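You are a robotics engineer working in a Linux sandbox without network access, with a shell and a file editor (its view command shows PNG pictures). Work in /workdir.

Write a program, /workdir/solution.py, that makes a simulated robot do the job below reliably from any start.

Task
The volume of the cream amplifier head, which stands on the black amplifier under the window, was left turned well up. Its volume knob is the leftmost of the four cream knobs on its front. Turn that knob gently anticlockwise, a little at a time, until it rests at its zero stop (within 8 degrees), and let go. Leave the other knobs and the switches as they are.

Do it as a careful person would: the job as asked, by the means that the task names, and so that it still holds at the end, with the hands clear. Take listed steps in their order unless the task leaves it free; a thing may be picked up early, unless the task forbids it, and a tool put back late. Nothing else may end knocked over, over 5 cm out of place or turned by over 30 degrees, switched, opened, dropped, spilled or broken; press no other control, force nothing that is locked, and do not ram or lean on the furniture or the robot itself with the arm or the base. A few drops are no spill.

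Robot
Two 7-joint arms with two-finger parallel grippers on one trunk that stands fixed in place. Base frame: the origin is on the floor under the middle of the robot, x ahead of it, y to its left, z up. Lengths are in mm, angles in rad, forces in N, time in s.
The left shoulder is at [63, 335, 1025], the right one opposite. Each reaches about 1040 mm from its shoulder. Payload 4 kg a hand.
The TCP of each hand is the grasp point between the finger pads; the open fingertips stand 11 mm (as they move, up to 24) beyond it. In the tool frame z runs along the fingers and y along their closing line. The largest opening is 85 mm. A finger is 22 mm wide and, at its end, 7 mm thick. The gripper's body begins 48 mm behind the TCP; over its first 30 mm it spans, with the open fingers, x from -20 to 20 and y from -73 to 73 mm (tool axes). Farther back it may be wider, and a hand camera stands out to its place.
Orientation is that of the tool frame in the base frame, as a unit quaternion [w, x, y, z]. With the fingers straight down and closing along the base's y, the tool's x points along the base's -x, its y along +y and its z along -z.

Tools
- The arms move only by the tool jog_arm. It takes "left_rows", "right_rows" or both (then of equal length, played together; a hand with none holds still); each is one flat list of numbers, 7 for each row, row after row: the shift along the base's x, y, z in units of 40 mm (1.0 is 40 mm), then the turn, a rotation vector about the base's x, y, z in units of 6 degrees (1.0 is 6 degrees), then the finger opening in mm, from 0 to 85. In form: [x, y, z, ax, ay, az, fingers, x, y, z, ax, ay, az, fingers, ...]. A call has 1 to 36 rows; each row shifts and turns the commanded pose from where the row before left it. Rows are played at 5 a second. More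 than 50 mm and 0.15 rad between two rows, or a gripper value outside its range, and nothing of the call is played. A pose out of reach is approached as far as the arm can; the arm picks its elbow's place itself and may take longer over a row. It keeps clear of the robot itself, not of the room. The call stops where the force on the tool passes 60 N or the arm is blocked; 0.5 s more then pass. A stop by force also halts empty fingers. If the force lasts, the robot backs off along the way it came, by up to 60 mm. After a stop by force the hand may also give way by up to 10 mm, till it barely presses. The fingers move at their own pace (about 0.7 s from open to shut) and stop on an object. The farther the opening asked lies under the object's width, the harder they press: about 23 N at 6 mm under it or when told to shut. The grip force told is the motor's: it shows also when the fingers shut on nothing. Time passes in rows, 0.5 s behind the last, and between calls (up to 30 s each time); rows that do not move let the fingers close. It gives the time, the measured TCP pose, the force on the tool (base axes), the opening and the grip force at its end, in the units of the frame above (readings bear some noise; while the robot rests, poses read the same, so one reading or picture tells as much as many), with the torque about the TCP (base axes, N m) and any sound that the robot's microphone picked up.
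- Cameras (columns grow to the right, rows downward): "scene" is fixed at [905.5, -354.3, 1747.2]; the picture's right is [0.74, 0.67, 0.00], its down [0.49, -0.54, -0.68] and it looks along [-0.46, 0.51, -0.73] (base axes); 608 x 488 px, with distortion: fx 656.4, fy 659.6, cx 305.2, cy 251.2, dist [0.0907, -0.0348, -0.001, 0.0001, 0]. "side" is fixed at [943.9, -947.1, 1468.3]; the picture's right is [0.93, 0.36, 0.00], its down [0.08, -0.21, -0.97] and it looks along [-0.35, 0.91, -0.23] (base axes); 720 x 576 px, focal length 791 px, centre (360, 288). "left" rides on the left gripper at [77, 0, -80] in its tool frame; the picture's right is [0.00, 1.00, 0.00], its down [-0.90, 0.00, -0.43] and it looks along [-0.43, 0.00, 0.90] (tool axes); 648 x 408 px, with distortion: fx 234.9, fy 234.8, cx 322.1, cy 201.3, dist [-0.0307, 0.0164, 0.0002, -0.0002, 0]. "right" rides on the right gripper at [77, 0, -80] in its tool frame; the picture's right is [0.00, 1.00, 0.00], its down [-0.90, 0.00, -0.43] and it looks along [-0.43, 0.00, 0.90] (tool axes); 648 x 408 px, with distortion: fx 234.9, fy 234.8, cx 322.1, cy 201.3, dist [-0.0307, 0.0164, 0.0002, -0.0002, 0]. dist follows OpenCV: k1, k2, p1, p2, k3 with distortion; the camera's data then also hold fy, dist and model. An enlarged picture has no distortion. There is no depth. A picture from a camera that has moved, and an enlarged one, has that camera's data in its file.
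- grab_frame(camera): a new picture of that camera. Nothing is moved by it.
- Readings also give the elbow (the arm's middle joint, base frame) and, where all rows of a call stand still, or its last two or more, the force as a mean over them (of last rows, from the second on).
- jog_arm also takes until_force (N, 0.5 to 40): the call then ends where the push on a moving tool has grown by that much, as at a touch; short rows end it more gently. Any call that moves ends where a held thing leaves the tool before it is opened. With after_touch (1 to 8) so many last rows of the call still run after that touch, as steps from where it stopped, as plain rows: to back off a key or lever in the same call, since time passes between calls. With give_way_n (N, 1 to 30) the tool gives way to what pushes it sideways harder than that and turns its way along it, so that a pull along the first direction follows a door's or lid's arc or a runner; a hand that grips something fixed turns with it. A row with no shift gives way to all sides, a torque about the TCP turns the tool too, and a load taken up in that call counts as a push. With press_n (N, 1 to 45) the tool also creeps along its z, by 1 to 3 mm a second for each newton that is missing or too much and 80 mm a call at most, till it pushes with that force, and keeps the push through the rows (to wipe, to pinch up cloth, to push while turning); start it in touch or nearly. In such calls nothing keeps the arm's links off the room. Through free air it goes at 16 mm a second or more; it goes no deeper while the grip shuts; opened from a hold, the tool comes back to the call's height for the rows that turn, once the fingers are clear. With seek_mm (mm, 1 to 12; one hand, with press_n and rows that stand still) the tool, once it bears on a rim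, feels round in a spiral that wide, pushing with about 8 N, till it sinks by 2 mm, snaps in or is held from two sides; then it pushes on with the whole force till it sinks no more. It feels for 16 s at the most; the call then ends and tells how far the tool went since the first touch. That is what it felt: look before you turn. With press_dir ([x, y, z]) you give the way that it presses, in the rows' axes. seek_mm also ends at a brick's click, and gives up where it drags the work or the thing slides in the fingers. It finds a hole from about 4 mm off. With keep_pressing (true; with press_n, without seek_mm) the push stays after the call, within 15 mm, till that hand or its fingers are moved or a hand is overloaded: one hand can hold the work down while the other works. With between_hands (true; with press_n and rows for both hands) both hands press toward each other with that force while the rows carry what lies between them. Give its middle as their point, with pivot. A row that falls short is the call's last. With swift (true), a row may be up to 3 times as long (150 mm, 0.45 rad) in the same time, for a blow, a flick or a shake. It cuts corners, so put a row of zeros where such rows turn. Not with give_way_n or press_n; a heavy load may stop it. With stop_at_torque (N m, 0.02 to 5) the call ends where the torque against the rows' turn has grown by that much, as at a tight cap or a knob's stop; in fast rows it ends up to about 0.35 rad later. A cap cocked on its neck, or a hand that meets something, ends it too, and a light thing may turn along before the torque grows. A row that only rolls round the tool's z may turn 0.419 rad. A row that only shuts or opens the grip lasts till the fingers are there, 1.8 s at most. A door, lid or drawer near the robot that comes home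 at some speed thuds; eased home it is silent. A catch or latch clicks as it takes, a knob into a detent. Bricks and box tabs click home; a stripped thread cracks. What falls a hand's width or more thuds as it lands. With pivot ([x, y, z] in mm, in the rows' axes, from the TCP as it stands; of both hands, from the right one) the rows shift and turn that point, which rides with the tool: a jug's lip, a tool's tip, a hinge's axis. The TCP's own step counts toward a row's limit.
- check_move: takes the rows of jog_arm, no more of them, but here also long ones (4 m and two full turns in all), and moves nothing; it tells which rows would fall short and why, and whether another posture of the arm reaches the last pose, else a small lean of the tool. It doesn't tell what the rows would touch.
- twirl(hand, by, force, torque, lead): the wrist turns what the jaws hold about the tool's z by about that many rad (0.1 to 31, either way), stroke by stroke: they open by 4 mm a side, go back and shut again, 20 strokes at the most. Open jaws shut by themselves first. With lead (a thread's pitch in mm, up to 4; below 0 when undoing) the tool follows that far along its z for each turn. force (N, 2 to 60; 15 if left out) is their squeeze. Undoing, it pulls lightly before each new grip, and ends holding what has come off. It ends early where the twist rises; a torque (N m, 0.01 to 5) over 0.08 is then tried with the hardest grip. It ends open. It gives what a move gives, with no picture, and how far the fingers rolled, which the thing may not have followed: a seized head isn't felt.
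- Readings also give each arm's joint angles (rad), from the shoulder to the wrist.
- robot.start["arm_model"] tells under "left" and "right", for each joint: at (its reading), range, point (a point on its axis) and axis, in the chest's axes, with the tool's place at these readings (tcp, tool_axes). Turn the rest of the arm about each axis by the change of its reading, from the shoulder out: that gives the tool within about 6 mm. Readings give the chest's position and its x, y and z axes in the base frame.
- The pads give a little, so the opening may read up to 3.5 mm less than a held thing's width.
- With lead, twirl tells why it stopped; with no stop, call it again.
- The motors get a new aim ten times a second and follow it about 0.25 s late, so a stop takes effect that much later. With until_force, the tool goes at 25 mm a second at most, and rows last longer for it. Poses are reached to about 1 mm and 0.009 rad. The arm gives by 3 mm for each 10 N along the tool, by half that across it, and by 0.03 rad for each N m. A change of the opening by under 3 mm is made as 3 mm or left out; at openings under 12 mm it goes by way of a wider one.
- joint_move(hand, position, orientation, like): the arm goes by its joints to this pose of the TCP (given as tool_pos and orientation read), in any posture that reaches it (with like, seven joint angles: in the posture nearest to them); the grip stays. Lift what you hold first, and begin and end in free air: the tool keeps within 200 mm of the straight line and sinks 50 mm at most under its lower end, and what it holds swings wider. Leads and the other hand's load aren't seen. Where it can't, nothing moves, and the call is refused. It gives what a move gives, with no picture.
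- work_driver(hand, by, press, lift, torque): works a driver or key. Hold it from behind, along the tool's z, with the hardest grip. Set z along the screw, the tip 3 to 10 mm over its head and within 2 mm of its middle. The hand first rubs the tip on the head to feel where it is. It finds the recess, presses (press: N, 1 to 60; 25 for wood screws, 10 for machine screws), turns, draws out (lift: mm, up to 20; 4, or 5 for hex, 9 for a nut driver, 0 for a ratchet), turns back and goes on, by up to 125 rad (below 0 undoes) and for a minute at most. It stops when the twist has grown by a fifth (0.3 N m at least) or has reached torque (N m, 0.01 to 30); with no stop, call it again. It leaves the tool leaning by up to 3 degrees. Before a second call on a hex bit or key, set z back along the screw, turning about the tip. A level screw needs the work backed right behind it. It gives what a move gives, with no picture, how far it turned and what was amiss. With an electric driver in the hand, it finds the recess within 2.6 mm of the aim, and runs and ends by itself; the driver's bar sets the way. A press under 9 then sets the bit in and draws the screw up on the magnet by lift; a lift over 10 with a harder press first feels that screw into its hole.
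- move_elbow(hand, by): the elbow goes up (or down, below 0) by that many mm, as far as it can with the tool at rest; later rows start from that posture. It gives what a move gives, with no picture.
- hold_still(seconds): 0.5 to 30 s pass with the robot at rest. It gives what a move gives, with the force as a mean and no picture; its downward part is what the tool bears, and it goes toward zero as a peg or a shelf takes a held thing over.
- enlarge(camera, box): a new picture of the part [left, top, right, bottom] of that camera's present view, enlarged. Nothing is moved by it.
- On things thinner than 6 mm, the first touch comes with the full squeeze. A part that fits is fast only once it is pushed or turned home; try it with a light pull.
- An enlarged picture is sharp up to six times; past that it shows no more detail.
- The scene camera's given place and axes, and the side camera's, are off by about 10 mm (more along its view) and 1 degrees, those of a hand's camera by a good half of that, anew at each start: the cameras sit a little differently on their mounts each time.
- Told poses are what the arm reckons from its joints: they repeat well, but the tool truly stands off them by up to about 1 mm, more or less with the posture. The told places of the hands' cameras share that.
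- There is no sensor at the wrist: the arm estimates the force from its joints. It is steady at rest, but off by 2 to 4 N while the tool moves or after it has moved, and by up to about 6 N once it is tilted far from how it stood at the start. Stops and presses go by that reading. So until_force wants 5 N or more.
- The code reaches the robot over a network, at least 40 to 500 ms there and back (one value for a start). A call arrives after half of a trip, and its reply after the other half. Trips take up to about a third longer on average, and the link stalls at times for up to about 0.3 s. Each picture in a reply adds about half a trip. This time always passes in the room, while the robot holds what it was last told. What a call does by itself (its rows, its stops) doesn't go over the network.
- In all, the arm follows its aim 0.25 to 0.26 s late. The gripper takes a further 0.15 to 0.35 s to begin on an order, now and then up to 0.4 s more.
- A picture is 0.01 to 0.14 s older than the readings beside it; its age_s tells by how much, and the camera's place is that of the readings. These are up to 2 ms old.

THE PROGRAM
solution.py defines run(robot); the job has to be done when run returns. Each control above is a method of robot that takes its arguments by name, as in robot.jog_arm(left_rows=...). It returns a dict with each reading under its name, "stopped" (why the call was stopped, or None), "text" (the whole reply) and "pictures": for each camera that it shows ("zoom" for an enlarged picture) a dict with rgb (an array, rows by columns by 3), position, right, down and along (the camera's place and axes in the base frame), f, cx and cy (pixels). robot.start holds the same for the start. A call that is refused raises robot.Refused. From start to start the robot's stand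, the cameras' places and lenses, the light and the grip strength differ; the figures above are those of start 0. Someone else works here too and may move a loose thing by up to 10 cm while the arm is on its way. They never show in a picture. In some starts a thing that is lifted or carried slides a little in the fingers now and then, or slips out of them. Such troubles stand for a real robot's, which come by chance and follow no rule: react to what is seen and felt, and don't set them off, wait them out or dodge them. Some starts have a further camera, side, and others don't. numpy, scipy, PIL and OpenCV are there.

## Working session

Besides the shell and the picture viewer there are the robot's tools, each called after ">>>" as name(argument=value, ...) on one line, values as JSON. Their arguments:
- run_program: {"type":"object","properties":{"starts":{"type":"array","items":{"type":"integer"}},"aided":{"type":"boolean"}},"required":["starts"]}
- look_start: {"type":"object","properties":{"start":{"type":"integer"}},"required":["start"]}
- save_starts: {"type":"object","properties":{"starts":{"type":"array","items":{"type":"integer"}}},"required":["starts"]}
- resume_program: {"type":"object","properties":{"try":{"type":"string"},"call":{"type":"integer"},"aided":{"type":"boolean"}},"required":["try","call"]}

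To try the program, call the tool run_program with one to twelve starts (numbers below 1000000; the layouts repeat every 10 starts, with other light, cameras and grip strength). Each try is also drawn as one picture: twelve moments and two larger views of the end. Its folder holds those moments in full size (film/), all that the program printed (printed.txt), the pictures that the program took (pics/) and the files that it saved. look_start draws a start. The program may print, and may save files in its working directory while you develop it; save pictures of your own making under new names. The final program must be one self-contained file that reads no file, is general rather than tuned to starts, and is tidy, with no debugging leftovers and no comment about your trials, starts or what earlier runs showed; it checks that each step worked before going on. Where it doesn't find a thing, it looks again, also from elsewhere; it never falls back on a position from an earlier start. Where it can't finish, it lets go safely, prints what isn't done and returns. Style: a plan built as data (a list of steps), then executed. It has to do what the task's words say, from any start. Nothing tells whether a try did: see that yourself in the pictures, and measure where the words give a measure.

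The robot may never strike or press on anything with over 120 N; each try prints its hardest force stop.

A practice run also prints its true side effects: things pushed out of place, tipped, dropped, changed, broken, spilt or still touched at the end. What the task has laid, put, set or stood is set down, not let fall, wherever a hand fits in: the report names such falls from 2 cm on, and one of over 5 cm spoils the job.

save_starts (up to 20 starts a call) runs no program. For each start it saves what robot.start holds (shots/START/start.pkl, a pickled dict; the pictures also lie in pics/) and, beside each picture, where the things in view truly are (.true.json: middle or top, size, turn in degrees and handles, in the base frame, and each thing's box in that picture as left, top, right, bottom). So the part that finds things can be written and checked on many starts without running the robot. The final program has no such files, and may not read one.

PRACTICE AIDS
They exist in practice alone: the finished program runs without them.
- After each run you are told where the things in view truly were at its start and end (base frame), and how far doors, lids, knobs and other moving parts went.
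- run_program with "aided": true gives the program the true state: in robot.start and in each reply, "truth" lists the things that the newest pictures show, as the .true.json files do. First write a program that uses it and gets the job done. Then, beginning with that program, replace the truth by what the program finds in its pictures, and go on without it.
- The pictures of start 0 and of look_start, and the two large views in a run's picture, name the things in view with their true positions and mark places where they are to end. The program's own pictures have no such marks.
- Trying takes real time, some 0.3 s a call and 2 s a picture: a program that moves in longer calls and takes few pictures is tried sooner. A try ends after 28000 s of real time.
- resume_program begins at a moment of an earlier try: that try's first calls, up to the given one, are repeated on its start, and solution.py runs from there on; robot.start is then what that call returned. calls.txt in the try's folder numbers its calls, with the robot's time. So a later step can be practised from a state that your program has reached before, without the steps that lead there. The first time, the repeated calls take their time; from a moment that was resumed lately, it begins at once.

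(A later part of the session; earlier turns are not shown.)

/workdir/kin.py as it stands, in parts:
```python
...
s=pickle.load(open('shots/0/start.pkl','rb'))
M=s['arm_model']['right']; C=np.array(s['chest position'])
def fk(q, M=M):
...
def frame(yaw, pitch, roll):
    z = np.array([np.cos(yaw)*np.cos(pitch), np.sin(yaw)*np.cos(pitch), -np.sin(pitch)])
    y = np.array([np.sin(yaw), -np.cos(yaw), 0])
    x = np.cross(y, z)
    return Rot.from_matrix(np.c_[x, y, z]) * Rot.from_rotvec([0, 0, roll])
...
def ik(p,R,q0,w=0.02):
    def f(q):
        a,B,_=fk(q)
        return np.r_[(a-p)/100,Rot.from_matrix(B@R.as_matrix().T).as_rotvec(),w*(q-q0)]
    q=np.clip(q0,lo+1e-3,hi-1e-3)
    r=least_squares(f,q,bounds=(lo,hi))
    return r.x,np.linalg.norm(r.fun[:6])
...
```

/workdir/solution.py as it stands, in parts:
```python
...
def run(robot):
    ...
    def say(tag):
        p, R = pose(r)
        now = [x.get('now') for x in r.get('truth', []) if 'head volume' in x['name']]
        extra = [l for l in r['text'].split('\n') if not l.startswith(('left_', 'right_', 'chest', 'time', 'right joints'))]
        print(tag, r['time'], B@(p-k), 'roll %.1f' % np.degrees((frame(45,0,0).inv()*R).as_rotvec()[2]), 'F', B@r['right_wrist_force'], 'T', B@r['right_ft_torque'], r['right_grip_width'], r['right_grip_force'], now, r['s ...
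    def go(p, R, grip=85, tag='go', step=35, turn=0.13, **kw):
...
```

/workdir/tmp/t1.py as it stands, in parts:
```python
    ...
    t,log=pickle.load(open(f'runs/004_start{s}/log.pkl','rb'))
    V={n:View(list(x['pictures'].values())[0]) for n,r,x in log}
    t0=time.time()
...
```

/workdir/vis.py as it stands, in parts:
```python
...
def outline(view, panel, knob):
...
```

```bash
cd /workdir; cat runs/005_start1/printed.txt
```

```text
go 12.3 [  0.57   1.2  -80.33] roll 15.1 F [-0.64 -0.1   1.77] T [0.16 0.06 0.07] 36.1 0.0 [210.0] None []
go 15.5 [ -1.06  -0.2  -29.63] roll 15.2 F [-1.7 -0.3  1.7] T [ 0.21 -0.1  -0.07] 36.1 0.0 [210.0] None []
   truth [210.0]
grip 16.9 [  0.78  -0.6  -30.19] roll 15.1 F [0.64 0.6  2.9 ] T [ 0.13  0.05 -0.08] 22.0 41.3 [210.6] None []
 turn 18.1 [  0.99  -0.7  -30.12] roll 3.9 F [ 1.27 -0.3   1.7 ] T [ 0.02 -0.16  0.12] 22.0 41.3 [199.7] None []
 turn 19.2 [  1.2   -0.8  -30.19] roll -6.9 F [ 1.56 -0.6   1.84] T [ 0.06 -0.54 -0.06] 22.0 40.6 [189.1] None []
 turn 20.4 [  1.63  -0.6  -30.05] roll -18.2 F [ 2.83 -0.3   2.26] T [0.19 0.24 0.08] 22.0 41.1 [178.1] None []
open 23.5 [ -0.21  -0.7  -29.2 ] roll -18.2 F [-0.49  0.9   1.2 ] T [0.13 0.33 0.01] 35.6 0.1 [178.4] None []
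back 25.1 [ -0.57  -0.4  -30.26] roll 15.0 F [-0.85  0.4   0.85] T [ 0.08  0.07 -0.04] 35.6 0.1 [178.4] None []
   truth [178.4]
grip 26.6 [  0.64  -1.1  -30.48] roll 15.1 F [ 2.12 -1.4   0.85] T [ 0.28 -0.2  -0.  ] 22.0 41.5 [178.1] None []
 turn 27.8 [  0.85  -1.1  -30.41] roll 4.2 F [ 2.33 -0.1   0.92] T [ 0.16 -0.35  0.01] 22.0 41.4 [166.9] None []
 turn 28.9 [  1.27  -1.   -30.41] roll -6.9 F [ 2.26 -1.3   1.7 ] T [ 0.47 -0.37  0.07] 22.0 41.5 [155.6] None []
 turn 30.1 [  1.63  -0.7  -30.48] roll -17.9 F [ 2.4  -2.1   2.69] T [ 0.17  0.23 -0.08] 21.6 41.5 [144.1] None []
open 31.6 [  1.63  -0.6  -30.48] roll -17.8 F [-0.35 -1.4   1.63] T [ 0.35  0.36 -0.09] 36.3 0.1 [143.8] None []
back 33.3 [ -2.69   0.2  -29.7 ] roll 14.8 F [-0.42 -0.7   0.57] T [ 0.24  0.05 -0.01] 36.3 0.0 [143.8] None []
   truth [143.8]
grip 34.8 [  0.92  -0.3  -30.19] roll 14.8 F [ 2.26 -0.5   1.84] T [ 0.11 -0.37  0.01] 22.9 41.5 [143.8] None []
 turn 37.3 [  1.56  -0.2  -30.26] roll -18.1 F [1.7  0.   2.69] T [-0.16  0.11  0.11] 22.9 42.0 [110.5] None []
open 38.9 [  1.41  -0.2  -30.26] roll -18.2 F [-1.84 -0.2   0.42] T [ 0.06 -0.04  0.11] 36.3 0.1 [110.4] None []
back 40.6 [ -4.24   0.6  -29.42] roll 15.3 F [-1.27 -1.    1.27] T [ 0.22 -0.06  0.11] 36.3 0.0 [110.4] None []
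   truth [110.4]
grip 41.8 [  0.42  -1.   -29.98] roll 15.2 F [4.17 0.   2.9 ] T [ 0.27  0.47 -0.03] 22.9 41.7 [110.5] None []
 turn 44.0 [  1.41  -0.9  -29.98] roll -17.8 F [ 3.75 -0.2   3.75] T [ 0.06  0.26 -0.05] 22.9 42.1 [77.7] None []
open 45.5 [  1.34  -1.   -30.05] roll -17.8 F [-1.84 -0.2   1.56] T [ 0.21 -0.02 -0.12] 36.3 0.1 [77.8] None []
back 47.2 [ -5.3    1.4  -29.34] roll 15.1 F [-0.07  0.1   1.2 ] T [-0.01  0.21  0.04] 36.3 0.1 [77.8] None []
   truth [77.8]
grip 48.6 [  1.13  -0.2  -30.26] roll 15.1 F [ 4.74 -0.1   4.45] T [ 0.22  0.15 -0.06] 21.6 42.1 [78.4] None []
 turn 49.8 [  1.13  -0.3  -30.26] roll 7.6 F [-0.64  0.3   0.92] T [0.17 0.22 0.13] 21.6 42.2 [71.3] stopped in row 3 (right hand): the torque grew by the amount asked; the commanded pose is now the measured one ['stopped in row 3 (right hand): the torque grew by the amount asked; the commanded pose is now the measured one']
open 51.0 [  1.13  -0.2  -30.26] roll 7.5 F [-1.48  0.    0.78] T [ 0.04 -0.06  0.17] 36.3 0.0 [71.3] None []
back 51.9 [ -0.07   0.4  -29.91] roll 15.2 F [-0.78 -1.2   2.05] T [0.13 0.16 0.11] 36.3 0.0 [71.3] None []
   truth [71.3]
grip 53.1 [  0.92   0.5  -30.19] roll 15.1 F [ 0.71 -0.7   0.57] T [0.26 0.46 0.02] 22.4 41.8 [71.5] None []
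 turn 55.7 [  1.13   0.5  -30.12] roll -18.0 F [ 3.96 -1.1   1.13] T [ 0.21  0.54 -0.03] 22.4 41.9 [38.9] None []
open 57.7 [  0.99   0.5  -30.12] roll -18.0 F [-1.34 -0.5   2.05] T [ 0.34 -0.09  0.1 ] 36.1 0.1 [39.1] None []
back 59.2 [ -1.41  -1.6  -29.42] roll 15.1 F [-1.2  -0.4  -0.07] T [0.17 0.12 0.08] 36.1 0.1 [39.1] None []
   truth [39.1]
grip 60.7 [  0.78  -0.4  -29.91] roll 15.1 F [ 2.19 -0.6   2.33] T [0.21 0.34 0.06] 21.1 37.5 [38.6] None []
 fine 61.8 [  0.92  -0.5  -29.91] roll 11.9 F [2.83 0.7  1.84] T [-0.03  0.3   0.11] 21.1 36.8 [35.1] None []
 fine 63.0 [  0.99  -0.5  -29.84] roll 9.1 F [3.46 0.1  1.2 ] T [-0.04  0.39  0.03] 21.1 36.6 [32.2] None []
 fine 64.1 [  0.99  -0.4  -29.84] roll 6.2 F [ 3.25 -0.2   1.7 ] T [ 0.25 -0.24  0.11] 21.1 37.2 [29.2] None []
 fine 65.3 [  1.13  -0.4  -29.84] roll 3.1 F [2.97 0.6  2.55] T [-0.   -0.43  0.07] 21.1 37.0 [26.0] None []
 fine 66.4 [  1.13  -0.4  -29.84] roll -0.0 F [ 2.9  -0.2   1.91] T [ 0.15 -0.36  0.04] 21.1 37.1 [22.8] None []
 fine 67.6 [  1.2   -0.4  -29.91] roll -3.2 F [ 2.26 -0.1   1.7 ] T [ 0.28  0.1  -0.04] 21.1 37.4 [19.6] None []
 fine 68.7 [  1.27  -0.3  -29.84] roll -5.9 F [2.33 0.5  2.9 ] T [ 0.25 -0.47  0.03] 21.1 37.1 [16.8] None []
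 fine 69.9 [  1.34  -0.3  -29.91] roll -8.9 F [ 2.55 -0.7   1.98] T [ 0.33 -0.31 -0.04] 21.1 36.9 [13.8] None []
open 71.8 [  1.2   -0.1  -29.91] roll -8.9 F [-2.62 -1.2   1.91] T [ 0.32 -0.01 -0.04] 36.1 0.0 [13.7] None []
   truth [13.7]
grip 73.7 [  1.27  -0.2  -29.84] roll -8.9 F [-1.84 -1.1   1.7 ] T [ 0.24  0.39 -0.06] 21.1 37.5 [13.7] None []
 fine 75.2 [  1.34  -0.2  -29.91] roll -11.9 F [-1.2   0.1   1.34] T [ 0.25 -0.28  0.08] 21.1 37.3 [10.7] stopped in row 4 (right hand): the torque grew by the amount asked; the commanded pose is now the measured one ['stopped in row 4 (right hand): the torque grew by the amount asked; the commanded pose is now the measured one']
open 76.7 [  1.34  -0.1  -29.91] roll -11.9 F [-1.06  0.2   1.06] T [0.13 0.15 0.06] 36.1 0.0 [10.7] None []
out 77.7 [ -0.92   0.1  -80.26] roll 0.2 F [-1.13 -1.3   2.12] T [ 0.28  0.19 -0.  ] 36.1 0.1 [10.7] None []
```

```bash
cd /workdir; cat > main.py <<'EOF'
"""Turn the volume knob of the cream amplifier head down to its zero stop.

The right hand's camera finds the row of four cream knobs and measures the
leftmost one from several sides. The hand then turns it anticlockwise in short
strokes and reads its pointer after each, until it rests against the stop.

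Lengths are in mm and angles in degrees. Rolls and pointer angles count
clockwise from upright, as seen from in front of the amplifier.
"""
import itertools
from dataclasses import dataclass, field

import cv2
import numpy as np
from scipy.optimize import least_squares
from scipy.spatial.transform import Rotation

UP = np.array([0.0, 0.0, 1.0])

# The amplifier: four knobs in a level row, with 270 degree scales centred on upright.
KNOBS = 4
SCALE_ZERO = -135.0

# The hand.
WIDE_OPEN = 85.0
FINGERTIP_REACH = 24.0
CAMERA_OFFSET = np.array([77.0, 0.0, -80.0])
FORWARD_POSTURE = [-0.2, 0.1, 0.1, 2.4, 0.85, -1.1, -0.5]
# How far the camera may sit off its told place: shift (mm), turn (rad), focal length (share).
MOUNT_SPREAD = np.array([4.0, 4.0, 6.0, 0.01, 0.01, 0.01, 0.01])

# Places close to the robot from which to search: (TCP, heading).
LOOKOUTS = [
    ((560, -260, 1200), 25),
    ((590, -225, 1110), 25),
    ((540, -170, 1170), 40),
    ((540, -170, 1270), 40),
    ((620, -330, 1230), 5),
    ((630, -330, 1120), 5),
]
# Views of the volume knob that also reveal how the camera sits: (swing, roll).
MEASURING_VIEWS = [(20, 0), (0, 70), (0, -70), (-20, 0)]

# Distances from the panel.
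CLEAR = 160.0
MEASURING = 90.0
POISED = 65.0
FINGERTIP_GAP = 6.0

# Turning.
STROKE = 30.0
LAST_STROKE = 10.0
PAST_ZERO = 3.0
AT_ZERO = 4.0
TORQUE_LIMIT = 0.25
MOST_STROKES = 20
ATTEMPTS = 3


class Trouble(Exception):
    """A step did not work."""


def require(condition, complaint):
    if not condition:
        raise Trouble(complaint)


# ---------------------------------------------------------------- geometry

class View:
    """A picture together with its camera."""

    def __init__(self, picture):
        self.rgb = np.asarray(picture["rgb"], np.float32)
        self.position = np.array(picture["position"], float)
        self.axes = np.array([picture[name] for name in ("right", "down", "along")], float)
        self.focal = np.array([picture["f"], picture.get("fy", picture["f"])], float)
        self.centre = np.array([picture["cx"], picture["cy"]], float)
        self.dist = np.array(picture.get("dist", np.zeros(5)), float)
        self.cream = self.rgb @ np.array([0.75, 0.75, -0.5], np.float32)

    def project(self, points, mount=np.zeros(7)):
        """Pixels of base-frame points, for a camera that is off its told place by mount."""
        local = (np.atleast_2d(points) - self.position) @ self.axes.T - mount[:3]
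        local = Rotation.from_rotvec(mount[3:6]).apply(local)
        flat = local[:, :2] / local[:, 2:]
        r2 = np.sum(flat ** 2, axis=1, keepdims=True)
        flat = flat * (1 + self.dist[0] * r2 + self.dist[1] * r2 ** 2)
        return flat * self.focal * (1 + mount[6]) + self.centre

    def ray(self, pixel):
        ray = np.append((pixel - self.centre) / self.focal, 1.0) @ self.axes
        return ray / np.linalg.norm(ray)

    def scale(self, point):
        """Pixels per mm at a point."""
        return self.focal[0] / ((point - self.position) @ self.axes[2])


@dataclass
class Panel:
    """The row of knobs. foot is where the volume knob's axis meets the panel."""

    foot: np.ndarray
    heading: float
    spacing: float
    foot_radius: float
    face_radius: float
    length: float
    mount: np.ndarray = field(default_factory=lambda: np.zeros(7))

    @property
    def inward(self):
        return level_hand(self.heading).apply([0, 0, 1])

    @property
    def right(self):
        return np.cross(self.inward, UP)

    def point(self, out=0.0, knob=0):
        return self.foot + knob * self.spacing * self.right - out * self.inward

    def rims(self, knob=0):
        """Points round a knob's foot and round its face."""
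        angles = np.radians(np.arange(0, 360, 5))
        circle = np.outer(np.sin(angles), self.right) + np.outer(np.cos(angles), UP)
        return np.vstack([self.point(0, knob) + self.foot_radius * circle,
                          self.point(self.length, knob) + self.face_radius * circle])


def level_hand(heading, roll=0.0):
    """Tool orientation with level fingers; without roll the camera is on top."""
    return Rotation.from_euler("ZYZ", [heading, 90, 180 + roll], degrees=True)


def disc(radius):
    size = 2 * max(1, int(round(radius))) + 1
    return cv2.getStructuringElement(cv2.MORPH_ELLIPSE, (size, size))


def contours_of(mask, thinnest):
    """Outlines of a mask's patches, without lines of a half-width below thinnest."""
    opened = cv2.morphologyEx(mask.astype(np.uint8), cv2.MORPH_OPEN, disc(thinnest))
    return cv2.findContours(opened, cv2.RETR_LIST, cv2.CHAIN_APPROX_NONE)[0]


# ---------------------------------------------------------------- finding the row

def cream_spots(view):
    """Round cream patches on a dark ground, left to right: (x, y, radius, yellowness)."""
    spots = []
    for level in (35, 50, 70, 95, 125, 160):
        for contour in contours_of(view.cream > level, 1):
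            hull = cv2.convexHull(contour)
            area = cv2.contourArea(hull)
            centre, reach = cv2.minEnclosingCircle(hull)
            if not 20 < area < 3000 or area < 0.5 * np.pi * reach ** 2:
                continue
            if any(np.linalg.norm(spot[:2] - centre) < spot[2] + reach for spot in spots):
                continue
            inside = cv2.fillConvexPoly(np.zeros(view.cream.shape, np.uint8), hull, 1)
            ring = cv2.dilate(inside, disc(2 + reach / 2)) > cv2.dilate(inside, disc(1))
            if np.percentile(view.cream[ring], 70) > 0.45 * view.cream[inside > 0].mean():
                continue
            red, green, blue = view.rgb[inside > 0].mean(axis=0)
            yellowness = 1 - blue / max(min(red, green), 1)
            if yellowness > 0.06 and red < 1.5 * green:
                y, x = np.argwhere(inside).mean(axis=0)
                spots.append(np.array([x, y, np.sqrt(area / np.pi), yellowness]))
    return sorted(spots, key=lambda spot: spot[0])


def row_of_knobs(view):
    """The creamiest four spots that are alike, in line and evenly spaced, or None."""
    rows = []
    for spots in map(np.array, itertools.combinations(cream_spots(view), KNOBS)):
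        offsets, radii = spots[:, :2] - spots[0, :2], spots[:, 2]
        direction = offsets[-1] / np.linalg.norm(offsets[-1])
        along, across = offsets @ direction, offsets @ [-direction[1], direction[0]]
        gaps = np.diff(along) / (radii[1:] + radii[:-1])
        if gaps.min() < 1.2 or gaps.max() > 4 or radii.max() > 2 * radii.min():
            continue
        cross_ratio = along[2] * (along[3] - along[1]) / (along[3] * (along[2] - along[1]))
        if abs(cross_ratio - 4 / 3) < 0.1 and np.abs(across).max() < 0.5 * radii.mean():
            rows.append(spots)
    return max(rows, key=lambda spots: np.min(spots[:, 2] ** 2 * spots[:, 3]), default=None)


def triangulate_row(sightings):
    """A rough Panel from two or more (view, spots), or None if they don't agree."""
    def crossing(knob):
        across = [np.eye(3) - np.outer(*[view.ray(spots[knob, :2])] * 2) for view, spots in sightings]
        target = sum(matrix @ view.position for matrix, (view, _) in zip(across, sightings))
        return np.linalg.lstsq(sum(across), target, rcond=None)[0]

    def middles(x):
        return x[:3] + np.outer(np.arange(KNOBS), [x[3], x[4], 0.0])

    def misses(x):
        return np.concatenate([((view.project(middles(x)) - spots[:, :2]) / spots[:, 2:3]).ravel()
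                               for view, spots in sightings])

    first, last = crossing(0), crossing(KNOBS - 1)
    fit = least_squares(misses, np.append(first, (last - first)[:2] / (KNOBS - 1)))
    view, spots = sightings[-1]
    radius = np.median([spot[2] / view.scale(middle) for spot, middle in zip(spots, middles(fit.x))])
    if np.abs(fit.fun).max() > 0.8 or not 7 < radius < 25:
        return None
    heading = np.degrees(np.arctan2(fit.x[3], -fit.x[4]))
    panel = Panel(fit.x[:3], heading, np.hypot(*fit.x[3:]), radius, 0.8 * radius, 1.4 * radius)
    panel.foot = panel.point(-panel.length / 2)
    return panel


# ---------------------------------------------------------------- measuring the knob

BEARINGS = np.radians(np.arange(0, 360, 10))
COMPASS = np.array([np.cos(BEARINGS), np.sin(BEARINGS)])


@dataclass
class Outline:
    """How far a knob extends in a view, in pixels, in each direction of the compass."""

    view: View
    knob: int
    extent: np.ndarray

    def misses(self, panel):
        """By how many mm the panel's knob would extend farther, in each direction."""
        expected = (self.view.project(panel.rims(self.knob), panel.mount) @ COMPASS).max(axis=0)
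        return (expected - self.extent) / self.view.scale(panel.point(0, self.knob))


def find_outline(view, panel, knob=0):
    """The Outline of the knob-sized patch at about that knob's place."""
    middle = panel.point(panel.length / 2, knob)
    pixel, scale = view.project(middle, panel.mount)[0], view.scale(middle)
    smooth = cv2.GaussianBlur(view.cream, (0, 0), 1.0)
    rows, columns = np.indices(smooth.shape)
    near = np.hypot(columns - pixel[0], rows - pixel[1]) < 0.45 * panel.spacing * scale
    require(near.any(), "the knob is out of view")
    dark, bright = np.percentile(smooth[near], [35, 95])
    for contour in contours_of(smooth > dark + 0.18 * (bright - dark), 0.25 * panel.foot_radius * scale):
        points = contour[:, 0]
        x, y = points.mean(axis=0).astype(int)
        radius = np.sqrt(cv2.contourArea(cv2.convexHull(contour)) / np.pi) / scale
        whole = points.min() > 0 and np.all(points.max(axis=0) < np.array(smooth.shape[::-1]) - 1)
        if whole and near[y, x] and 0.6 < radius / panel.foot_radius < 1.6:
            return Outline(view, knob, (points @ COMPASS).max(axis=0))
    raise Trouble("the knob is not seen where it should be")


def fit_panel(rough, outlines):
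    """The Panel, and with it the camera's true mount, that explains the outlines best."""
    def unpack(x):
        return Panel(x[:3], *x[3:8], x[8:] * MOUNT_SPREAD)

    def cost(x):
        panel = unpack(x)
        misses = np.array([outline.misses(panel) for outline in outlines])
        # An outline's place is less certain than its shape: it shares the arm's error.
        shifts = misses @ COMPASS.T @ COMPASS * 2 / len(BEARINGS)
        return np.concatenate([((misses - shifts) / 0.4 + shifts / 1.3).ravel(), x[8:]])

    start = np.r_[rough.foot, rough.heading, rough.spacing, rough.foot_radius,
                  rough.face_radius, rough.length, rough.mount / MOUNT_SPREAD]
    return unpack(least_squares(cost, start, loss="soft_l1", x_scale="jac").x)


def pointer_angle(view, panel):
    """Where the dark pointer on the volume knob's face points."""
    span = np.linspace(-1, 1, 161)
    rightward, upward = np.meshgrid(span, span)
    face = panel.point(panel.length) + panel.face_radius * (
        rightward[..., None] * panel.right + upward[..., None] * UP)
    pixels = view.project(face.reshape(-1, 3), panel.mount).reshape(*upward.shape, 2)
    flat = cv2.remap(view.cream, pixels.astype(np.float32), None, cv2.INTER_LINEAR)
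    flat = cv2.GaussianBlur(flat, (0, 0), 2.0)
    radius = np.hypot(rightward, upward)
    dark = (flat < 0.6 * np.median(flat[radius < 0.75])) & (radius < 0.75)
    count, labels = cv2.connectedComponents(dark.astype(np.uint8))
    require(count > 1, "the knob's pointer is not seen")
    bar = labels == min(range(1, count), key=lambda label: radius[labels == label].min())
    require(0.03 < bar[radius < 0.75].mean() < 0.25, "the knob's pointer is not seen clearly")
    # The bar's place tells the side; its long edges tell the angle finely.
    coarse = np.angle(np.mean(upward[bar] + 1j * rightward[bar]))
    edges = (cv2.dilate(bar.astype(np.uint8), disc(5)) > 0) & (radius > 0.35) & (radius < 0.75)
    slope_up, slope_right = np.gradient(flat)
    doubled = -np.sum((slope_up[edges] + 1j * slope_right[edges]) ** 2)
    fine = np.angle(doubled * np.exp(-2j * coarse)) / 2
    require(abs(fine) < np.radians(30), "the knob's pointer is not seen clearly")
    return (np.degrees(coarse + fine) + 180) % 360 - 180


# ---------------------------------------------------------------- the right hand

class Hand:
    """The right hand. Rows shift the commanded pose, so that is kept track of here."""

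    def __init__(self, robot):
        self.robot = robot
        self.reading = robot.start
        self.opening = WIDE_OPEN
        self.aim_position, self.aim_rotation = self.position, self.rotation

    @property
    def position(self):
        return np.array(self.reading["right_tool_pos"], float)

    @property
    def rotation(self):
        return Rotation.from_quat(np.roll(self.reading["right_orientation"], -1))

    def note(self, reading, position, rotation):
        """Take in a move's reply; tells whether the hand got where it was sent."""
        self.reading = reading
        arrived = (not reading["stopped"] and np.linalg.norm(self.position - position) < 5
                   and (self.rotation * rotation.inv()).magnitude() < 0.04)
        self.aim_position, self.aim_rotation = (
            (position, rotation) if arrived else (self.position, self.rotation))
        return arrived

    def change_posture(self, position, rotation):
        reading = self.robot.joint_move(hand="right", position=list(position), like=FORWARD_POSTURE,
                                        orientation=np.roll(rotation.as_quat(), 1).tolist())
        return self.note(reading, np.array(position, float), rotation)

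    def move(self, position, rotation, mm_per_row=30.0, degrees_per_row=7.0, **stops):
        position = np.array(position, float)
        shift = position - self.aim_position
        turn = (rotation * self.aim_rotation.inv()).as_rotvec(degrees=True)
        count = max(np.linalg.norm(shift) / mm_per_row, np.linalg.norm(turn) / degrees_per_row)
        count = int(np.clip(np.ceil(count), 1, 36))
        row = [*(shift / count / 40).tolist(), *(turn / count / 6).tolist(), self.opening]
        return self.note(self.robot.jog_arm(right_rows=row * count, **stops), position, rotation)

    def shift_along(self, distance):
        return self.move(self.aim_position + self.aim_rotation.apply([0, 0, distance]),
                         self.aim_rotation, mm_per_row=12)

    def set_fingers(self, opening):
        """Drive the fingers to an opening; gives the opening that they come to."""
        self.opening = float(opening)
        self.note(self.robot.jog_arm(right_rows=[0, 0, 0, 0, 0, 0, self.opening]),
                  self.aim_position, self.aim_rotation)
        return self.reading["right_grip_width"]

    def look(self):
        return View(self.robot.grab_frame(camera="right")["pictures"]["right"])

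    def look_closely(self, points, margin):
        """An enlarged view of these points, with margin mm to spare round them."""
        start = self.robot.start
        picture = start["pictures"]["right"]
        start_rotation = Rotation.from_quat(np.roll(start["right_orientation"], -1))
        as_at_start = (start_rotation * self.rotation.inv()).apply(points - self.position)
        as_at_start += start["right_tool_pos"]
        whole = View(picture)
        pixels, spare = whole.project(as_at_start), margin * whole.scale(as_at_start.mean(axis=0))
        size = whole.cream.shape[::-1]
        low, high = np.clip([pixels.min(axis=0) - spare, pixels.max(axis=0) + spare], 0, size)
        require(np.all(high - low > 20), "the knob is out of view")
        box = [int(round(edge)) for edge in (*low, *high)]
        return View(self.robot.enlarge(camera="right", box=box)["pictures"]["zoom"])


# ---------------------------------------------------------------- the job

class Job:
    """The steps of the job, and what they have found out."""

    def __init__(self, robot):
        self.hand = Hand(robot)
        self.sightings = []
        self.outlines = []
        self.panel = None
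        self.to_go = None
        self.at_panel = False

    @property
    def loose(self):
        """An opening that lets the fingers swing round the knob without touching it."""
        return 2 * self.panel.foot_radius + 11

    def face_knob(self, distance, roll=0.0, **manner):
        return self.hand.move(self.panel.point(distance), level_hand(self.panel.heading, roll), **manner)

    def look_at_knob(self, margin=12):
        return self.hand.look_closely(self.panel.rims(), margin)

    def read_pointer(self, view):
        self.to_go = pointer_angle(view, self.panel) - SCALE_ZERO

    def raise_hand(self):
        position, heading = LOOKOUTS[0]
        require(self.hand.change_posture(position, level_hand(heading)), "the hand did not get there")
        self.hand.set_fingers(WIDE_OPEN)

    def find_row(self):
        seen = []
        for position, heading in LOOKOUTS:
            require(self.hand.move(position, level_hand(heading)), "the hand did not get to a lookout")
            view = self.hand.look()
            spots = row_of_knobs(view)
            if spots is None:
                continue
            for earlier in seen:
                self.sightings = [earlier, (view, spots)]
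                self.panel = triangulate_row(self.sightings)
                if self.panel is not None:
                    return
            seen.append((view, spots))
        raise Trouble("no row of four cream knobs is seen")

    def confirm_row(self):
        rough = self.panel
        require(self.hand.move(rough.point(CLEAR, knob=1) - 0.8 * CAMERA_OFFSET[0] * UP,
                               level_hand(rough.heading)), "the hand did not get before the row")
        view = self.hand.look()
        spots = row_of_knobs(view)
        self.panel = None if spots is None else triangulate_row(self.sightings + [(view, spots)])
        require(self.panel is not None, "the row is not where it was seen")
        view = self.hand.look_closely(np.vstack([self.panel.rims(knob) for knob in range(KNOBS)]), 25)
        self.outlines = [find_outline(view, self.panel, knob) for knob in range(KNOBS)]

    def measure_knob(self):
        for swing, roll in MEASURING_VIEWS:
            rotation = level_hand(self.panel.heading + swing, roll)
            position = self.panel.foot - rotation.apply([0, 0, MEASURING])
            require(self.hand.move(position, rotation), "the hand did not get to a view of the knob")
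            self.outlines.append(find_outline(self.look_at_knob(margin=25), self.panel))
        self.panel = fit_panel(self.panel, self.outlines)
        worst = max(np.median(np.abs(outline.misses(self.panel))) for outline in self.outlines)
        require(worst < 1.8, "the views of the knob don't agree")
        require(FINGERTIP_GAP + 5 < self.panel.length < 40, "what was measured is no knob")

    def line_up(self):
        require(self.face_knob(POISED, STROKE / 2), "the hand did not get before the knob")
        self.hand.set_fingers(self.loose)
        view = self.look_at_knob()
        require(np.median(np.abs(find_outline(view, self.panel).misses(self.panel))) < 1.5,
                "the knob is not straight ahead of the fingers")
        self.read_pointer(view)

    def reach_round_knob(self):
        self.at_panel = True
        require(self.face_knob(FINGERTIP_REACH + FINGERTIP_GAP, STROKE / 2, mm_per_row=4, until_force=10),
                "the fingers met something on the way in")

    def stroke(self, angle, degrees_per_row):
        """Grip lightly, turn anticlockwise, let go and swing back; gives the angle that the hand turned."""
        hand, depth = self.hand, FINGERTIP_REACH + FINGERTIP_GAP
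        squeeze = 2 * self.panel.face_radius - 2
        require(squeeze + 1 < hand.set_fingers(squeeze) < self.loose - 6, "the fingers did not take the knob")
        before = hand.rotation
        self.face_knob(depth, STROKE / 2 - angle, degrees_per_row=degrees_per_row,
                       stop_at_torque=TORQUE_LIMIT)
        turned = -(before.inv() * hand.rotation).as_rotvec(degrees=True)[2]
        require(hand.set_fingers(self.loose) > self.loose - 3, "the fingers did not open")
        require(self.face_knob(depth, STROKE / 2), "the hand did not swing back")
        return turned

    def turn_down(self):
        idle = 0
        for _ in range(MOST_STROKES):
            before = self.to_go
            if before > LAST_STROKE:
                turned = self.stroke(min(STROKE, before - LAST_STROKE / 2), degrees_per_row=4)
            else:
                turned = self.stroke(max(before, 0) + PAST_ZERO, degrees_per_row=1)
            self.read_pointer(self.look_at_knob())
            followed = before - self.to_go
            if abs(self.to_go) < AT_ZERO and turned - followed > PAST_ZERO / 3:
                return
            idle = idle + 1 if followed < 1 else 0
            require(idle < 3, "the knob does not follow the fingers")
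        raise Trouble("the knob does not come to a stop")

    def let_go(self):
        """Open the fingers and draw the hand straight back from the panel."""
        if self.at_panel:
            require(self.hand.set_fingers(self.loose) > self.loose - 3, "the fingers did not open")
            require(self.hand.shift_along(FINGERTIP_REACH + FINGERTIP_GAP - MEASURING),
                    "the hand did not come away")
            self.at_panel = False

    def check_zero(self):
        self.read_pointer(self.look_at_knob())
        require(abs(self.to_go) < AT_ZERO, "the pointer is not at zero")

    def stand_clear(self):
        require(self.face_knob(CLEAR), "the hand did not get clear")


PLAN = [
    ("raise the right hand to look ahead", Job.raise_hand),
    ("find the four cream knobs", Job.find_row),
    ("confirm them from in front", Job.confirm_row),
    ("measure the leftmost knob", Job.measure_knob),
    ("line the fingers up with it", Job.line_up),
    ("reach round it", Job.reach_round_knob),
    ("turn it down to its stop, stroke by stroke", Job.turn_down),
    ("let go", Job.let_go),
    ("check that the pointer is at zero", Job.check_zero),
    ("stand clear", Job.stand_clear),
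]


def execute(plan, job, failures):
    """Run the steps in order; tells whether all of them worked."""
    for name, step in plan:
        try:
            step(job)
        except failures as failure:
            print(f"Could not {name}: {failure}.")
            return False
    return True


def run(robot):
    job, failures = Job(robot), (Trouble, robot.Refused)
    for _ in range(ATTEMPTS):
        if execute(PLAN, job, failures):
            print(f"Done: the volume knob rests at its stop, {job.to_go:+.1f} degrees from zero as seen.")
            return
        if not execute([("let go", Job.let_go)], job, failures):
            break
    last_seen = "" if job.to_go is None else f" (last seen {job.to_go:.0f} degrees above it)"
    print(f"Not done: the volume knob is not confirmed to be at zero{last_seen}.")
EOF
cat > debug_tail.py <<'EOF'


# ---- debug
import pickle
_run = run
def run(robot):
    np.set_printoptions(precision=2, suppress=True, linewidth=160)
    state = {}
    def truth(r):
        return next((x for x in r.get('truth', []) if 'head volume' in x['name']), None)
    t0 = truth(robot.start)
    log = []
    class Spy:
        Refused = robot.Refused
        start = robot.start
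        def __getattr__(self, name):
            def call(**kw):
                r = getattr(robot, name)(**kw)
                log.append((name, kw, r))
                if truth(r): state['now'] = truth(r)['now']
                if 'stop_at_torque' in kw:
                    R = Rotation.from_quat(np.roll(r['right_orientation'], -1)).inv()
                    print('    twist', r['time'], 'F', R.apply(r['right_wrist_force']), 'Tz %.2f' % R.apply(r['right_ft_torque'])[2], r['right_grip_width'], r['right_grip_force'], state.get('now'), (r['stopped'] or '')[:60])
                return r
            return call
    rp = Job.read_pointer
    def read_pointer(self, view):
        rp(self, view)
        print('  to_go %.1f' % self.to_go, state.get('now'), 'off aim', self.hand.position - self.hand.aim_position)
    Job.read_pointer = read_pointer
    def wrap(name, step):
        def f(job):
            step(job)
            p = job.panel
            if step in (Job.find_row, Job.confirm_row, Job.measure_knob):
                d = p.foot - (t0['pivot'] if t0 else 0)
                print(name, job.hand.reading['time'], np.array([d@p.right, d[2], d@p.inward, p.heading, p.spacing, p.foot_radius, p.face_radius, p.length]), p.mount*[1,1,1,57,57,57,100])
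            if step is Job.measure_knob:
                print('  misses', np.array([np.median(np.abs(o.misses(p))) for o in job.outlines]))
        return f
    PLAN[:] = [(n, wrap(n, s)) for n, s in PLAN]
    try:
        _run(Spy())
    finally:
        pickle.dump((robot.start, log), open('log.pkl', 'wb'))
EOF
cat main.py debug_tail.py > solution.py
python3 - <<'EOF'
import numpy as np,pickle
from main import *
from kin import frame, ik
print(np.abs(level_hand(45,20).as_matrix()-frame(np.radians(45),0,np.radians(20)).as_matrix()).max())
np.set_printoptions(precision=2,suppress=True)
for p,h in LOOKOUTS: print(p,h,*ik(np.array(p),level_hand(h),np.array(FORWARD_POSTURE),0.002))
for s in range(8):
    t,log=pickle.load(open(f'runs/004_start{s}/log.pkl','rb'))
    V={n:View(list(x['pictures'].values())[0]) for n,r,x in log}
    S=[(V[n],row_of_knobs(V[n])) for n in ('s1','s2','row')]
    p=triangulate_row(S)
    O=[find_outline(V['rowz'],p,j) for j in range(4)]+[find_outline(V[n],p) for n in ('r+','r-','yl','yr')]
    p2=fit_panel(p,O)
    print(s,p.foot-t['pivot'],p2.foot-t['pivot'],np.array([pointer_angle(V[n],p2)+135 for n in ('front','r0','r+','r-','yl','yr','up')]), S[0][1][:,3])
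EOF
```

```text
2.220446049250313e-16
(560, -260, 1200) 25 [-0.19  0.07  0.09  2.39  0.84 -1.08 -0.49] 3.391905885266558e-07
(590, -225, 1110) 25 [-0.05  0.4   0.07  2.46  0.57 -1.35 -0.17] 6.557488380342427e-06
(540, -170, 1170) 40 [-0.14  0.19  0.03  2.4   0.94 -1.23 -0.44] 1.5114822276354198e-06
(540, -170, 1270) 40 [-0.13 -0.04  0.03  2.2   1.12 -1.   -0.85] 6.165419448332472e-06
(620, -330, 1230) 5 [-0.07  0.06  0.05  2.27  0.29 -0.77 -0.21] 1.0926347456705999e-05
(630, -330, 1120) 5 [ 0.01  0.38  0.15  2.42  0.23 -1.24 -0.13] 8.633344476915656e-06
0 [ 1.52 -2.42  0.57] [-0.45 -1.84 -0.45] [209.95 209.86 210.19 211.18 210.03 209.36 210.13] [0.23 0.24 0.25 0.24]
1 [-0.4  -1.55 -2.11] [ 0.23 -1.78  0.29] [209.86 209.68 210.2  211.11 210.2  209.59 210.29] [0.26 0.26 0.26 0.25]
2 [3.35 8.19 0.79] [-1.46 -0.03 -0.25] [209.74 209.73 210.16 210.15 210.32 209.45 210.1 ] [0.29 0.28 0.28 0.28]
3 [-5.89 -8.98 -8.54] [-0.63 -1.84 -1.36] [209.86 209.33 209.95 210.86 210.07 209.47 209.76] [0.23 0.24 0.23 0.24]
4 [-4.33  5.59  6.08] [-1.27 -1.24 -0.23] [209.92 209.57 210.02 210.12 209.83 209.45 210.36] [0.28 0.27 0.29 0.29]
5 [ 1.01  6.51 -3.23] [-0.81 -1.59 -0.4 ] [209.64 209.1  210.07 210.44 209.66 209.17 210.44] [0.24 0.23 0.24 0.23]
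6 [ 2.15 -7.58 -5.79] [-0.91 -0.59 -0.92] [209.79 209.59 209.8  210.22 210.16 209.22 209.99] [0.26 0.26 0.27 0.26]
7 [-1.47 -3.96 -0.46] [-1.43 -1.76 -0.19] [209.8  209.63 210.41 211.13 210.06 209.18 210.44] [0.24 0.25 0.25 0.26]
```

>>> run_program(starts=[0,5], aided=true)

```text
start 0: the program ran to its end; ended at 103 s after 70 calls; force stops 0; side effects: none; picture: runs/006_start0/film.png
truly, at the start (base frame, mm): cream amp head volume knob middle [819.0, 80.0, 1109.0], turned to 210.0 degrees (shut 0.0, open 270.0); turntable speed knob middle [525.0, 306.0, 1542.0], turned to 0.0 degrees (shut 0.0, open 60.0); tape box middle [654.0, 348.0, 1042.0], turned -45.0 degrees; tape box middle [632.0, 387.0, 1042.0], turned -45.0 degrees; tape box middle [651.0, 376.0, 1042.0], turned -45.0 degrees; tape box middle [680.0, 344.0, 1042.0], turned -45.0 degrees
truly, at the end (base frame, mm): cream amp head volume knob middle [819.0, 80.0, 1109.0], turned to 0.6 degrees (shut 0.0, open 270.0); cream amp head treble knob middle [863.0, 35.0, 1109.0], turned to 135.0 degrees (shut 0.0, open 270.0); cream amp head bass knob middle [907.0, -9.0, 1109.0], turned to 135.0 degrees (shut 0.0, open 270.0); load box load knob middle [925.0, 44.0, 1184.0], turned to 135.0 degrees (shut 0.0, open 270.0); cream amp head reverb knob middle [951.0, -53.0, 1109.0], turned to -0.0 degrees (shut 0.0, open 270.0); load box level knob middle [957.0, 17.0, 1184.0], turned to 135.0 degrees (shut 0.0, open 270.0); seat amp volume knob middle [843.0, 42.0, 876.0], turned to -0.0 degrees (shut 0.0, open 270.0); load box middle [955.0, 106.0, 1179.0], turned -41.0 degrees; seat amp treble knob middle [882.0, 2.0, 876.0], turned to 135.0 degrees (shut 0.0, open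 270.0); cream amp head standby switch middle [999.0, -94.0, 1110.0], turned to -7.0 degrees (shut -7.0, open 7.0); seat amp bass knob middle [922.0, -38.0, 876.0], turned to 135.0 degrees (shut 0.0, open 270.0); seat amp reverb knob middle [962.0, -78.0, 876.0], turned to -0.0 degrees (shut 0.0, open 270.0); cream amp head power switch middle [1048.0, -142.0, 1110.0], turned to -7.0 degrees (shut -7.0, open 7.0); tape box middle [680.0, 344.0, 1042.0], turned -45.0 degrees; seat amp standby switch middle [1005.0, -114.0, 877.0], turned to -7.0 degrees (shut -7.0, open 7.0); tape box middle [654.0, 348.0, 1042.0], turned -45.0 degrees
truly, parts that move: cream amp head volume knob turns from 0 (shut) to 270 (open) degrees: 210 at the start, -0 to 210.6 on the way, 0.6 at the end; turntable speed knob turns from 0 (shut) to 60 (open) degrees: 0 at the start, 0 to 0 on the way, 0 at the end; cream amp head treble knob turns from 0 (shut) to 270 (open) degrees: 135 at the start, 135 to 135 on the way, 135 at the end; cream amp head bass knob turns from 0 (shut) to 270 (open) degrees: 135 at the start, 135 to 135 on the way, 135 at the end; cream amp head reverb knob turns from 0 (shut) to 270 (open) degrees: -0 at the start, -0 to -0 on the way, -0 at the end; cream amp head standby switch turns from -7 (shut) to 7 (open) degrees: -7 at the start, -7 to -7 on the way, -7 at the end; seat amp volume knob turns from 0 (shut) to 270 (open) degrees: -0 at the start, -0 to -0 on the way, -0 at the end; load box load knob turns from 0 (shut) to 270 (open) degrees: 135 at the start, 135 to 135 on the way, 135 at the end
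find the four cream knobs 13.2 [ 2.88 -1.37  5.4  44.29 62.01 16.57 13.26 23.2 ] [0. 0. 0. 0. 0. 0. 0.]
confirm them from in front 16.1 [ 3.64  0.45 -2.09 44.2  61.07 13.9  11.12 19.46] [0. 0. 0. 0. 0. 0. 0.]
measure the leftmost knob 30.0 [ 0.88 -0.7  -1.62 44.22 62.05 12.68 10.22 17.53] [-2.4  -1.   -0.79  0.45 -0.29 -0.15  0.21]
  misses [0.13 0.14 0.17 0.1  0.06 0.07 0.07 0.14]
  to_go 209.6 210.0 off aim [0.53 1.29 0.6 ]
    twist 40.5 F [ 0.54 -2.03 -1.86] Tz -0.14 22.0 17.8 181.8 
  to_go 181.7 181.8 off aim [ 0.45  0.98 -0.2 ]
    twist 47.7 F [ 0.34 -3.99 -2.16] Tz -0.10 22.4 18.2 151.5 
  to_go 151.3 151.5 off aim [ 0.95  0.88 -0.3 ]
    twist 54.7 F [ 0.47 -2.48 -3.14] Tz -0.13 22.8 18.1 121.7 
  to_go 121.8 121.6 off aim [0.85 1.08 0.3 ]
    twist 61.9 F [-0.51 -2.31 -2.01] Tz -0.15 21.2 17.2 97.2 
  to_go 96.8 97.2 off aim [0.65 0.68 0.2 ]
    twist 69.5 F [ 2.43 -1.66 -1.44] Tz -0.00 22.8 18.5 67.1 
  to_go 67.0 67.1 off aim [0.15 1.38 1.  ]
    twist 76.5 F [ 1.54 -4.78 -0.96] Tz -0.16 22.8 18.5 37.5 
  to_go 34.8 37.5 off aim [0.65 0.48 0.2 ]
    twist 83.7 F [ 0.82 -2.26 -1.3 ] Tz -0.08 21.2 18.0 7.7 
  to_go 5.7 7.7 off aim [0.95 0.98 0.3 ]
    twist 90.9 F [ 0.65 -4.11 -1.39] Tz 0.01 22.8 18.7 -0.0 
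  to_go -1.4 0.0 off aim [ 0.65  0.28 -0.1 ]
    twist 96.2 F [ 1.79 -1.95 -3.61] Tz -0.07 22.4 18.4 0.5 stopped in row 3 (right hand): the torque grew by the amount
  to_go -0.7 0.6 off aim [ 0.15 -0.42 -0.3 ]
  to_go 0.3 0.6 off aim [-0.25 -0.98 -0.3 ]
Done: the volume knob rests at its stop, +0.3 degrees from zero as seen.

start 5: the program ran to its end; ended at 124 s after 85 calls; force stops 0; side effects: none; picture: runs/006_start5/film.png
truly, at the start (base frame, mm): cream amp head volume knob middle [783.0, -27.0, 1109.0], turned to 210.0 degrees (shut 0.0, open 270.0); tape box middle [618.0, 242.0, 1042.0], turned -45.0 degrees; tape box middle [596.0, 281.0, 1042.0], turned -45.0 degrees; tape box middle [616.0, 270.0, 1042.0], turned -45.0 degrees; tape box middle [645.0, 238.0, 1042.0], turned -45.0 degrees; turntable speed knob middle [490.0, 199.0, 1542.0], turned to 0.0 degrees (shut 0.0, open 60.0); boxed record set middle [527.0, 420.0, 1104.0], turned -45.0 degrees; record album middle [512.0, 434.0, 1103.0], turned -45.0 degrees; record album middle [498.0, 447.0, 1103.0], turned -45.0 degrees; record album middle [511.0, 446.0, 1103.0], turned -45.0 degrees; record album middle [494.0, 457.0, 1104.0], turned -45.0 degrees; record album middle [476.0, 466.0, 1104.0], turned -45.0 degrees; record album middle [491.0, 467.0, 1104.0], turned -45.0 degrees; record album middle [471.0, 475.0, 1105.0], turned -45.0 degrees; record album middle [463.0, 481.0, 1105.0], turned -45.0 degrees; record album middle [458.0, 490.0, 1105.0], turned -45.0 degrees
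truly, at the end (base frame, mm): cream amp head volume knob middle [783.0, -27.0, 1109.0], turned to 0.7 degrees (shut 0.0, open 270.0); cream amp head treble knob middle [827.0, -71.0, 1109.0], turned to 135.0 degrees (shut 0.0, open 270.0); cream amp head bass knob middle [872.0, -115.0, 1109.0], turned to 135.0 degrees (shut 0.0, open 270.0); load box load knob middle [890.0, -62.0, 1184.0], turned to 135.0 degrees (shut 0.0, open 270.0); cream amp head reverb knob middle [916.0, -159.0, 1109.0], turned to -0.0 degrees (shut 0.0, open 270.0); load box level knob middle [921.0, -89.0, 1184.0], turned to 135.0 degrees (shut 0.0, open 270.0); seat amp volume knob middle [807.0, -65.0, 876.0], turned to -0.0 degrees (shut 0.0, open 270.0); load box middle [919.0, 0.0, 1179.0], turned -41.0 degrees; seat amp treble knob middle [847.0, -104.0, 876.0], turned to 135.0 degrees (shut 0.0, open 270.0); cream amp head standby switch middle [964.0, -200.0, 1110.0], turned to -7.0 degrees (shut -7.0, open 7.0); seat amp bass knob middle [887.0, -144.0, 876.0], turned to 135.0 degrees (shut 0.0, open 270.0); seat amp reverb knob middle [926.0, -184.0, 876.0], turned to -0.0 degrees (shut 0.0, open 270.0); tape box middle [618.0, 242.0, 1042.0], turned -45.0 degrees; tape box middle [596.0, 281.0, 1042.0], turned -45.0 degrees; cream amp head power switch middle [1012.0, -248.0, 1110.0], turned to -7.0 degrees (shut -7.0, open 7.0); tape box middle [616.0, 270.0, 1042.0], turned -45.0 degrees
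truly, parts that move: cream amp head volume knob turns from 0 (shut) to 270 (open) degrees: 210 at the start, 0.2 to 210.3 on the way, 0.7 at the end; turntable speed knob turns from 0 (shut) to 60 (open) degrees: 0 at the start, 0 to 0 on the way, 0 at the end; cream amp head treble knob turns from 0 (shut) to 270 (open) degrees: 135 at the start, 135 to 135 on the way, 135 at the end; cream amp head bass knob turns from 0 (shut) to 270 (open) degrees: 135 at the start, 135 to 135 on the way, 135 at the end; cream amp head reverb knob turns from 0 (shut) to 270 (open) degrees: -0 at the start, -0 to -0 on the way, -0 at the end; load box load knob turns from 0 (shut) to 270 (open) degrees: 135 at the start, 135 to 135 on the way, 135 at the end; load box level knob turns from 0 (shut) to 270 (open) degrees: 135 at the start, 135 to 135 on the way, 135 at the end; seat amp volume knob turns from 0 (shut) to 270 (open) degrees: -0 at the start, -0 to -0 on the way, -0 at the end
find the four cream knobs 13.9 [-2.97 -8.26 20.1  45.75 63.55 17.28 13.82 24.19] [0. 0. 0. 0. 0. 0. 0.]
confirm them from in front 16.4 [-3.7  -3.06  4.11 45.33 60.81 14.43 11.55 20.2 ] [0. 0. 0. 0. 0. 0. 0.]
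measure the leftmost knob 30.8 [ 0.32 -0.44 -2.41 44.34 62.39 12.78 10.31 17.78] [  5.02  -2.91 -10.85   0.94  -0.16  -0.39  -0.23]
  misses [0.15 0.15 0.23 0.17 0.1  0.1  0.12 0.31]
  to_go 209.4 210.0 off aim [ 1.18 -0.26  0.24]
    twist 41.4 F [-2.3   1.68 -1.75] Tz -0.11 21.8 19.3 181.1 
  to_go 180.9 181.1 off aim [ 1.35 -0.22 -0.16]
    twist 48.8 F [-1.52  0.27 -1.34] Tz 0.03 22.2 19.7 150.7 
  to_go 151.0 150.5 off aim [ 1.25 -0.22  0.44]
    twist 56.2 F [-1.76 -0.38 -0.92] Tz -0.02 22.6 19.9 120.6 
  to_go 120.8 120.6 off aim [ 1.55 -0.12  0.74]
    twist 63.5 F [ 1.41  0.15 -0.49] Tz 0.04 21.8 18.7 91.8 
  to_go 92.0 91.9 off aim [ 1.55 -0.32  0.04]
    twist 71.0 F [-1.97 -0.37 -0.71] Tz 0.02 22.2 19.3 61.8 
  to_go 61.4 61.7 off aim [ 1.55 -0.52  0.14]
    twist 79.2 F [-0.75  0.1  -0.42] Tz 0.06 22.6 19.1 32.0 
  to_go 28.6 31.9 off aim [ 1.25 -0.52  0.24]
    twist 86.3 F [ 0.59  0.17 -0.63] Tz -0.02 21.1 17.3 13.9 
  to_go 11.4 13.7 off aim [1.25 0.18 0.24]
    twist 92.4 F [-1.35  1.72 -0.06] Tz -0.00 22.6 19.8 7.5 
  to_go 6.1 7.5 off aim [1.55 0.38 0.44]
    twist 99.6 F [0.54 2.7  1.08] Tz 0.08 22.6 18.5 0.3 stopped in row 10 (right hand): the torque grew by the amoun
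  to_go -1.2 0.3 off aim [ 0.45 -0.32 -0.16]
    twist 105.6 F [-0.55  1.89  0.71] Tz -0.03 22.2 20.0 0.5 stopped in row 3 (right hand): the torque grew by the amount
  to_go -0.9 0.5 off aim [-0.15  0.48  0.64]
    twist 111.2 F [-0.76  3.47  0.4 ] Tz -0.06 22.2 19.8 0.5 stopped in row 3 (right hand): the torque grew by the amount
  to_go -1.2 0.4 off aim [-0.05  0.08  0.34]
    twist 116.8 F [-1.48  3.69  0.32] Tz 0.03 22.2 20.0 0.6 stopped in row 3 (right hand): the torque grew by the amount
  to_go -0.6 0.7 off aim [-0.05  0.18 -0.36]
  to_go 0.2 0.7 off aim [-1.14 -0.19  0.14]
Done: the volume knob rests at its stop, +0.2 degrees from zero as seen.
```

```bash
cd /workdir; cat > tmp/t2.py <<'EOF'
import sys,pickle; sys.path.insert(0,'.')
from main import *
np.set_printoptions(precision=2,suppress=True,linewidth=170)
st,log=pickle.load(open('runs/006_start5/log.pkl','rb'))
ims=[]
for i,(n,kw,r) in enumerate(log):
    now=[x['now'] for x in r.get('truth',[]) if 'head volume' in x['name']]
    if n=='jog_arm' and 34<i<72:
        R=Rotation.from_quat(np.roll(r['right_orientation'],-1))
        print(i,r['time'],len(kw['right_rows'])//7,'roll %.1f'%(level_hand(45).inv()*R).as_rotvec(degrees=True)[2],r['right_grip_width'],r['right_grip_force'],now)
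    if n=='enlarge': ims.append(r['pictures']['zoom']['rgb'][:,:,::-1])
print([i.shape for i in ims])
ims=[cv2.resize(i,(300,300),interpolation=cv2.INTER_AREA) for i in ims[3:]]
ims=ims[:15]
cv2.imwrite('tmp/a.png',np.vstack([np.hstack(ims[i:i+5]) for i in range(0,15,5)]))
EOF
python3 tmp/t2.py
```

```text
36 61.1 1 roll 15.0 21.8 18.8 [120.8]
37 63.5 8 roll -14.7 21.8 18.7 [91.8]
38 65.0 1 roll -14.7 36.7 0.0 [91.9]
39 66.7 5 roll 15.2 36.7 0.0 [91.9]
41 68.6 1 roll 14.9 22.2 19.4 [91.8]
42 71.0 8 roll -14.8 22.2 19.3 [61.8]
43 72.3 1 roll -14.8 37.1 0.1 [61.7]
44 74.1 5 roll 15.1 37.1 0.1 [61.7]
46 76.0 1 roll 15.1 22.6 19.3 [61.7]
47 79.2 8 roll -14.7 22.6 19.1 [32.0]
48 80.7 1 roll -14.8 36.7 0.0 [31.9]
49 82.5 5 roll 14.9 36.7 0.1 [31.9]
51 84.4 1 roll 14.8 21.8 18.9 [32.1]
52 86.3 6 roll -8.5 21.1 17.3 [13.9]
53 87.7 1 roll -8.6 37.1 0.0 [13.7]
54 89.2 4 roll 15.2 37.1 0.0 [13.7]
56 91.3 1 roll 15.2 22.6 19.6 [13.8]
57 92.4 2 roll 8.9 22.6 19.8 [7.5]
58 93.8 1 roll 8.9 36.7 0.1 [7.5]
59 94.7 1 roll 15.2 36.7 0.1 [7.5]
61 96.5 1 roll 15.0 22.6 19.5 [7.5]
62 99.6 10 roll 7.2 22.6 18.5 [0.3]
63 101.0 1 roll 7.3 36.3 0.0 [0.3]
64 102.1 2 roll 15.2 36.3 0.1 [0.3]
66 104.5 1 roll 15.1 21.8 19.1 [0.2]
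67 105.6 3 roll 14.6 22.2 20.0 [0.5]
68 107.0 1 roll 14.6 37.1 0.0 [0.5]
69 108.0 1 roll 15.0 37.1 0.1 [0.5]
71 109.8 1 roll 15.1 21.8 19.3 [0.5]
[(411, 648, 3), (411, 648, 3), (411, 648, 3), (411, 648, 3), (411, 648, 3), (411, 648, 3), (411, 648, 3), (411, 648, 3), (411, 648, 3), (411, 648, 3), (411, 648, 3), (411, 648, 3), (411, 648, 3), (411, 648, 3), (411, 648, 3), (411, 648, 3), (411, 648, 3), (411, 648, 3), (411, 648, 3)]
```

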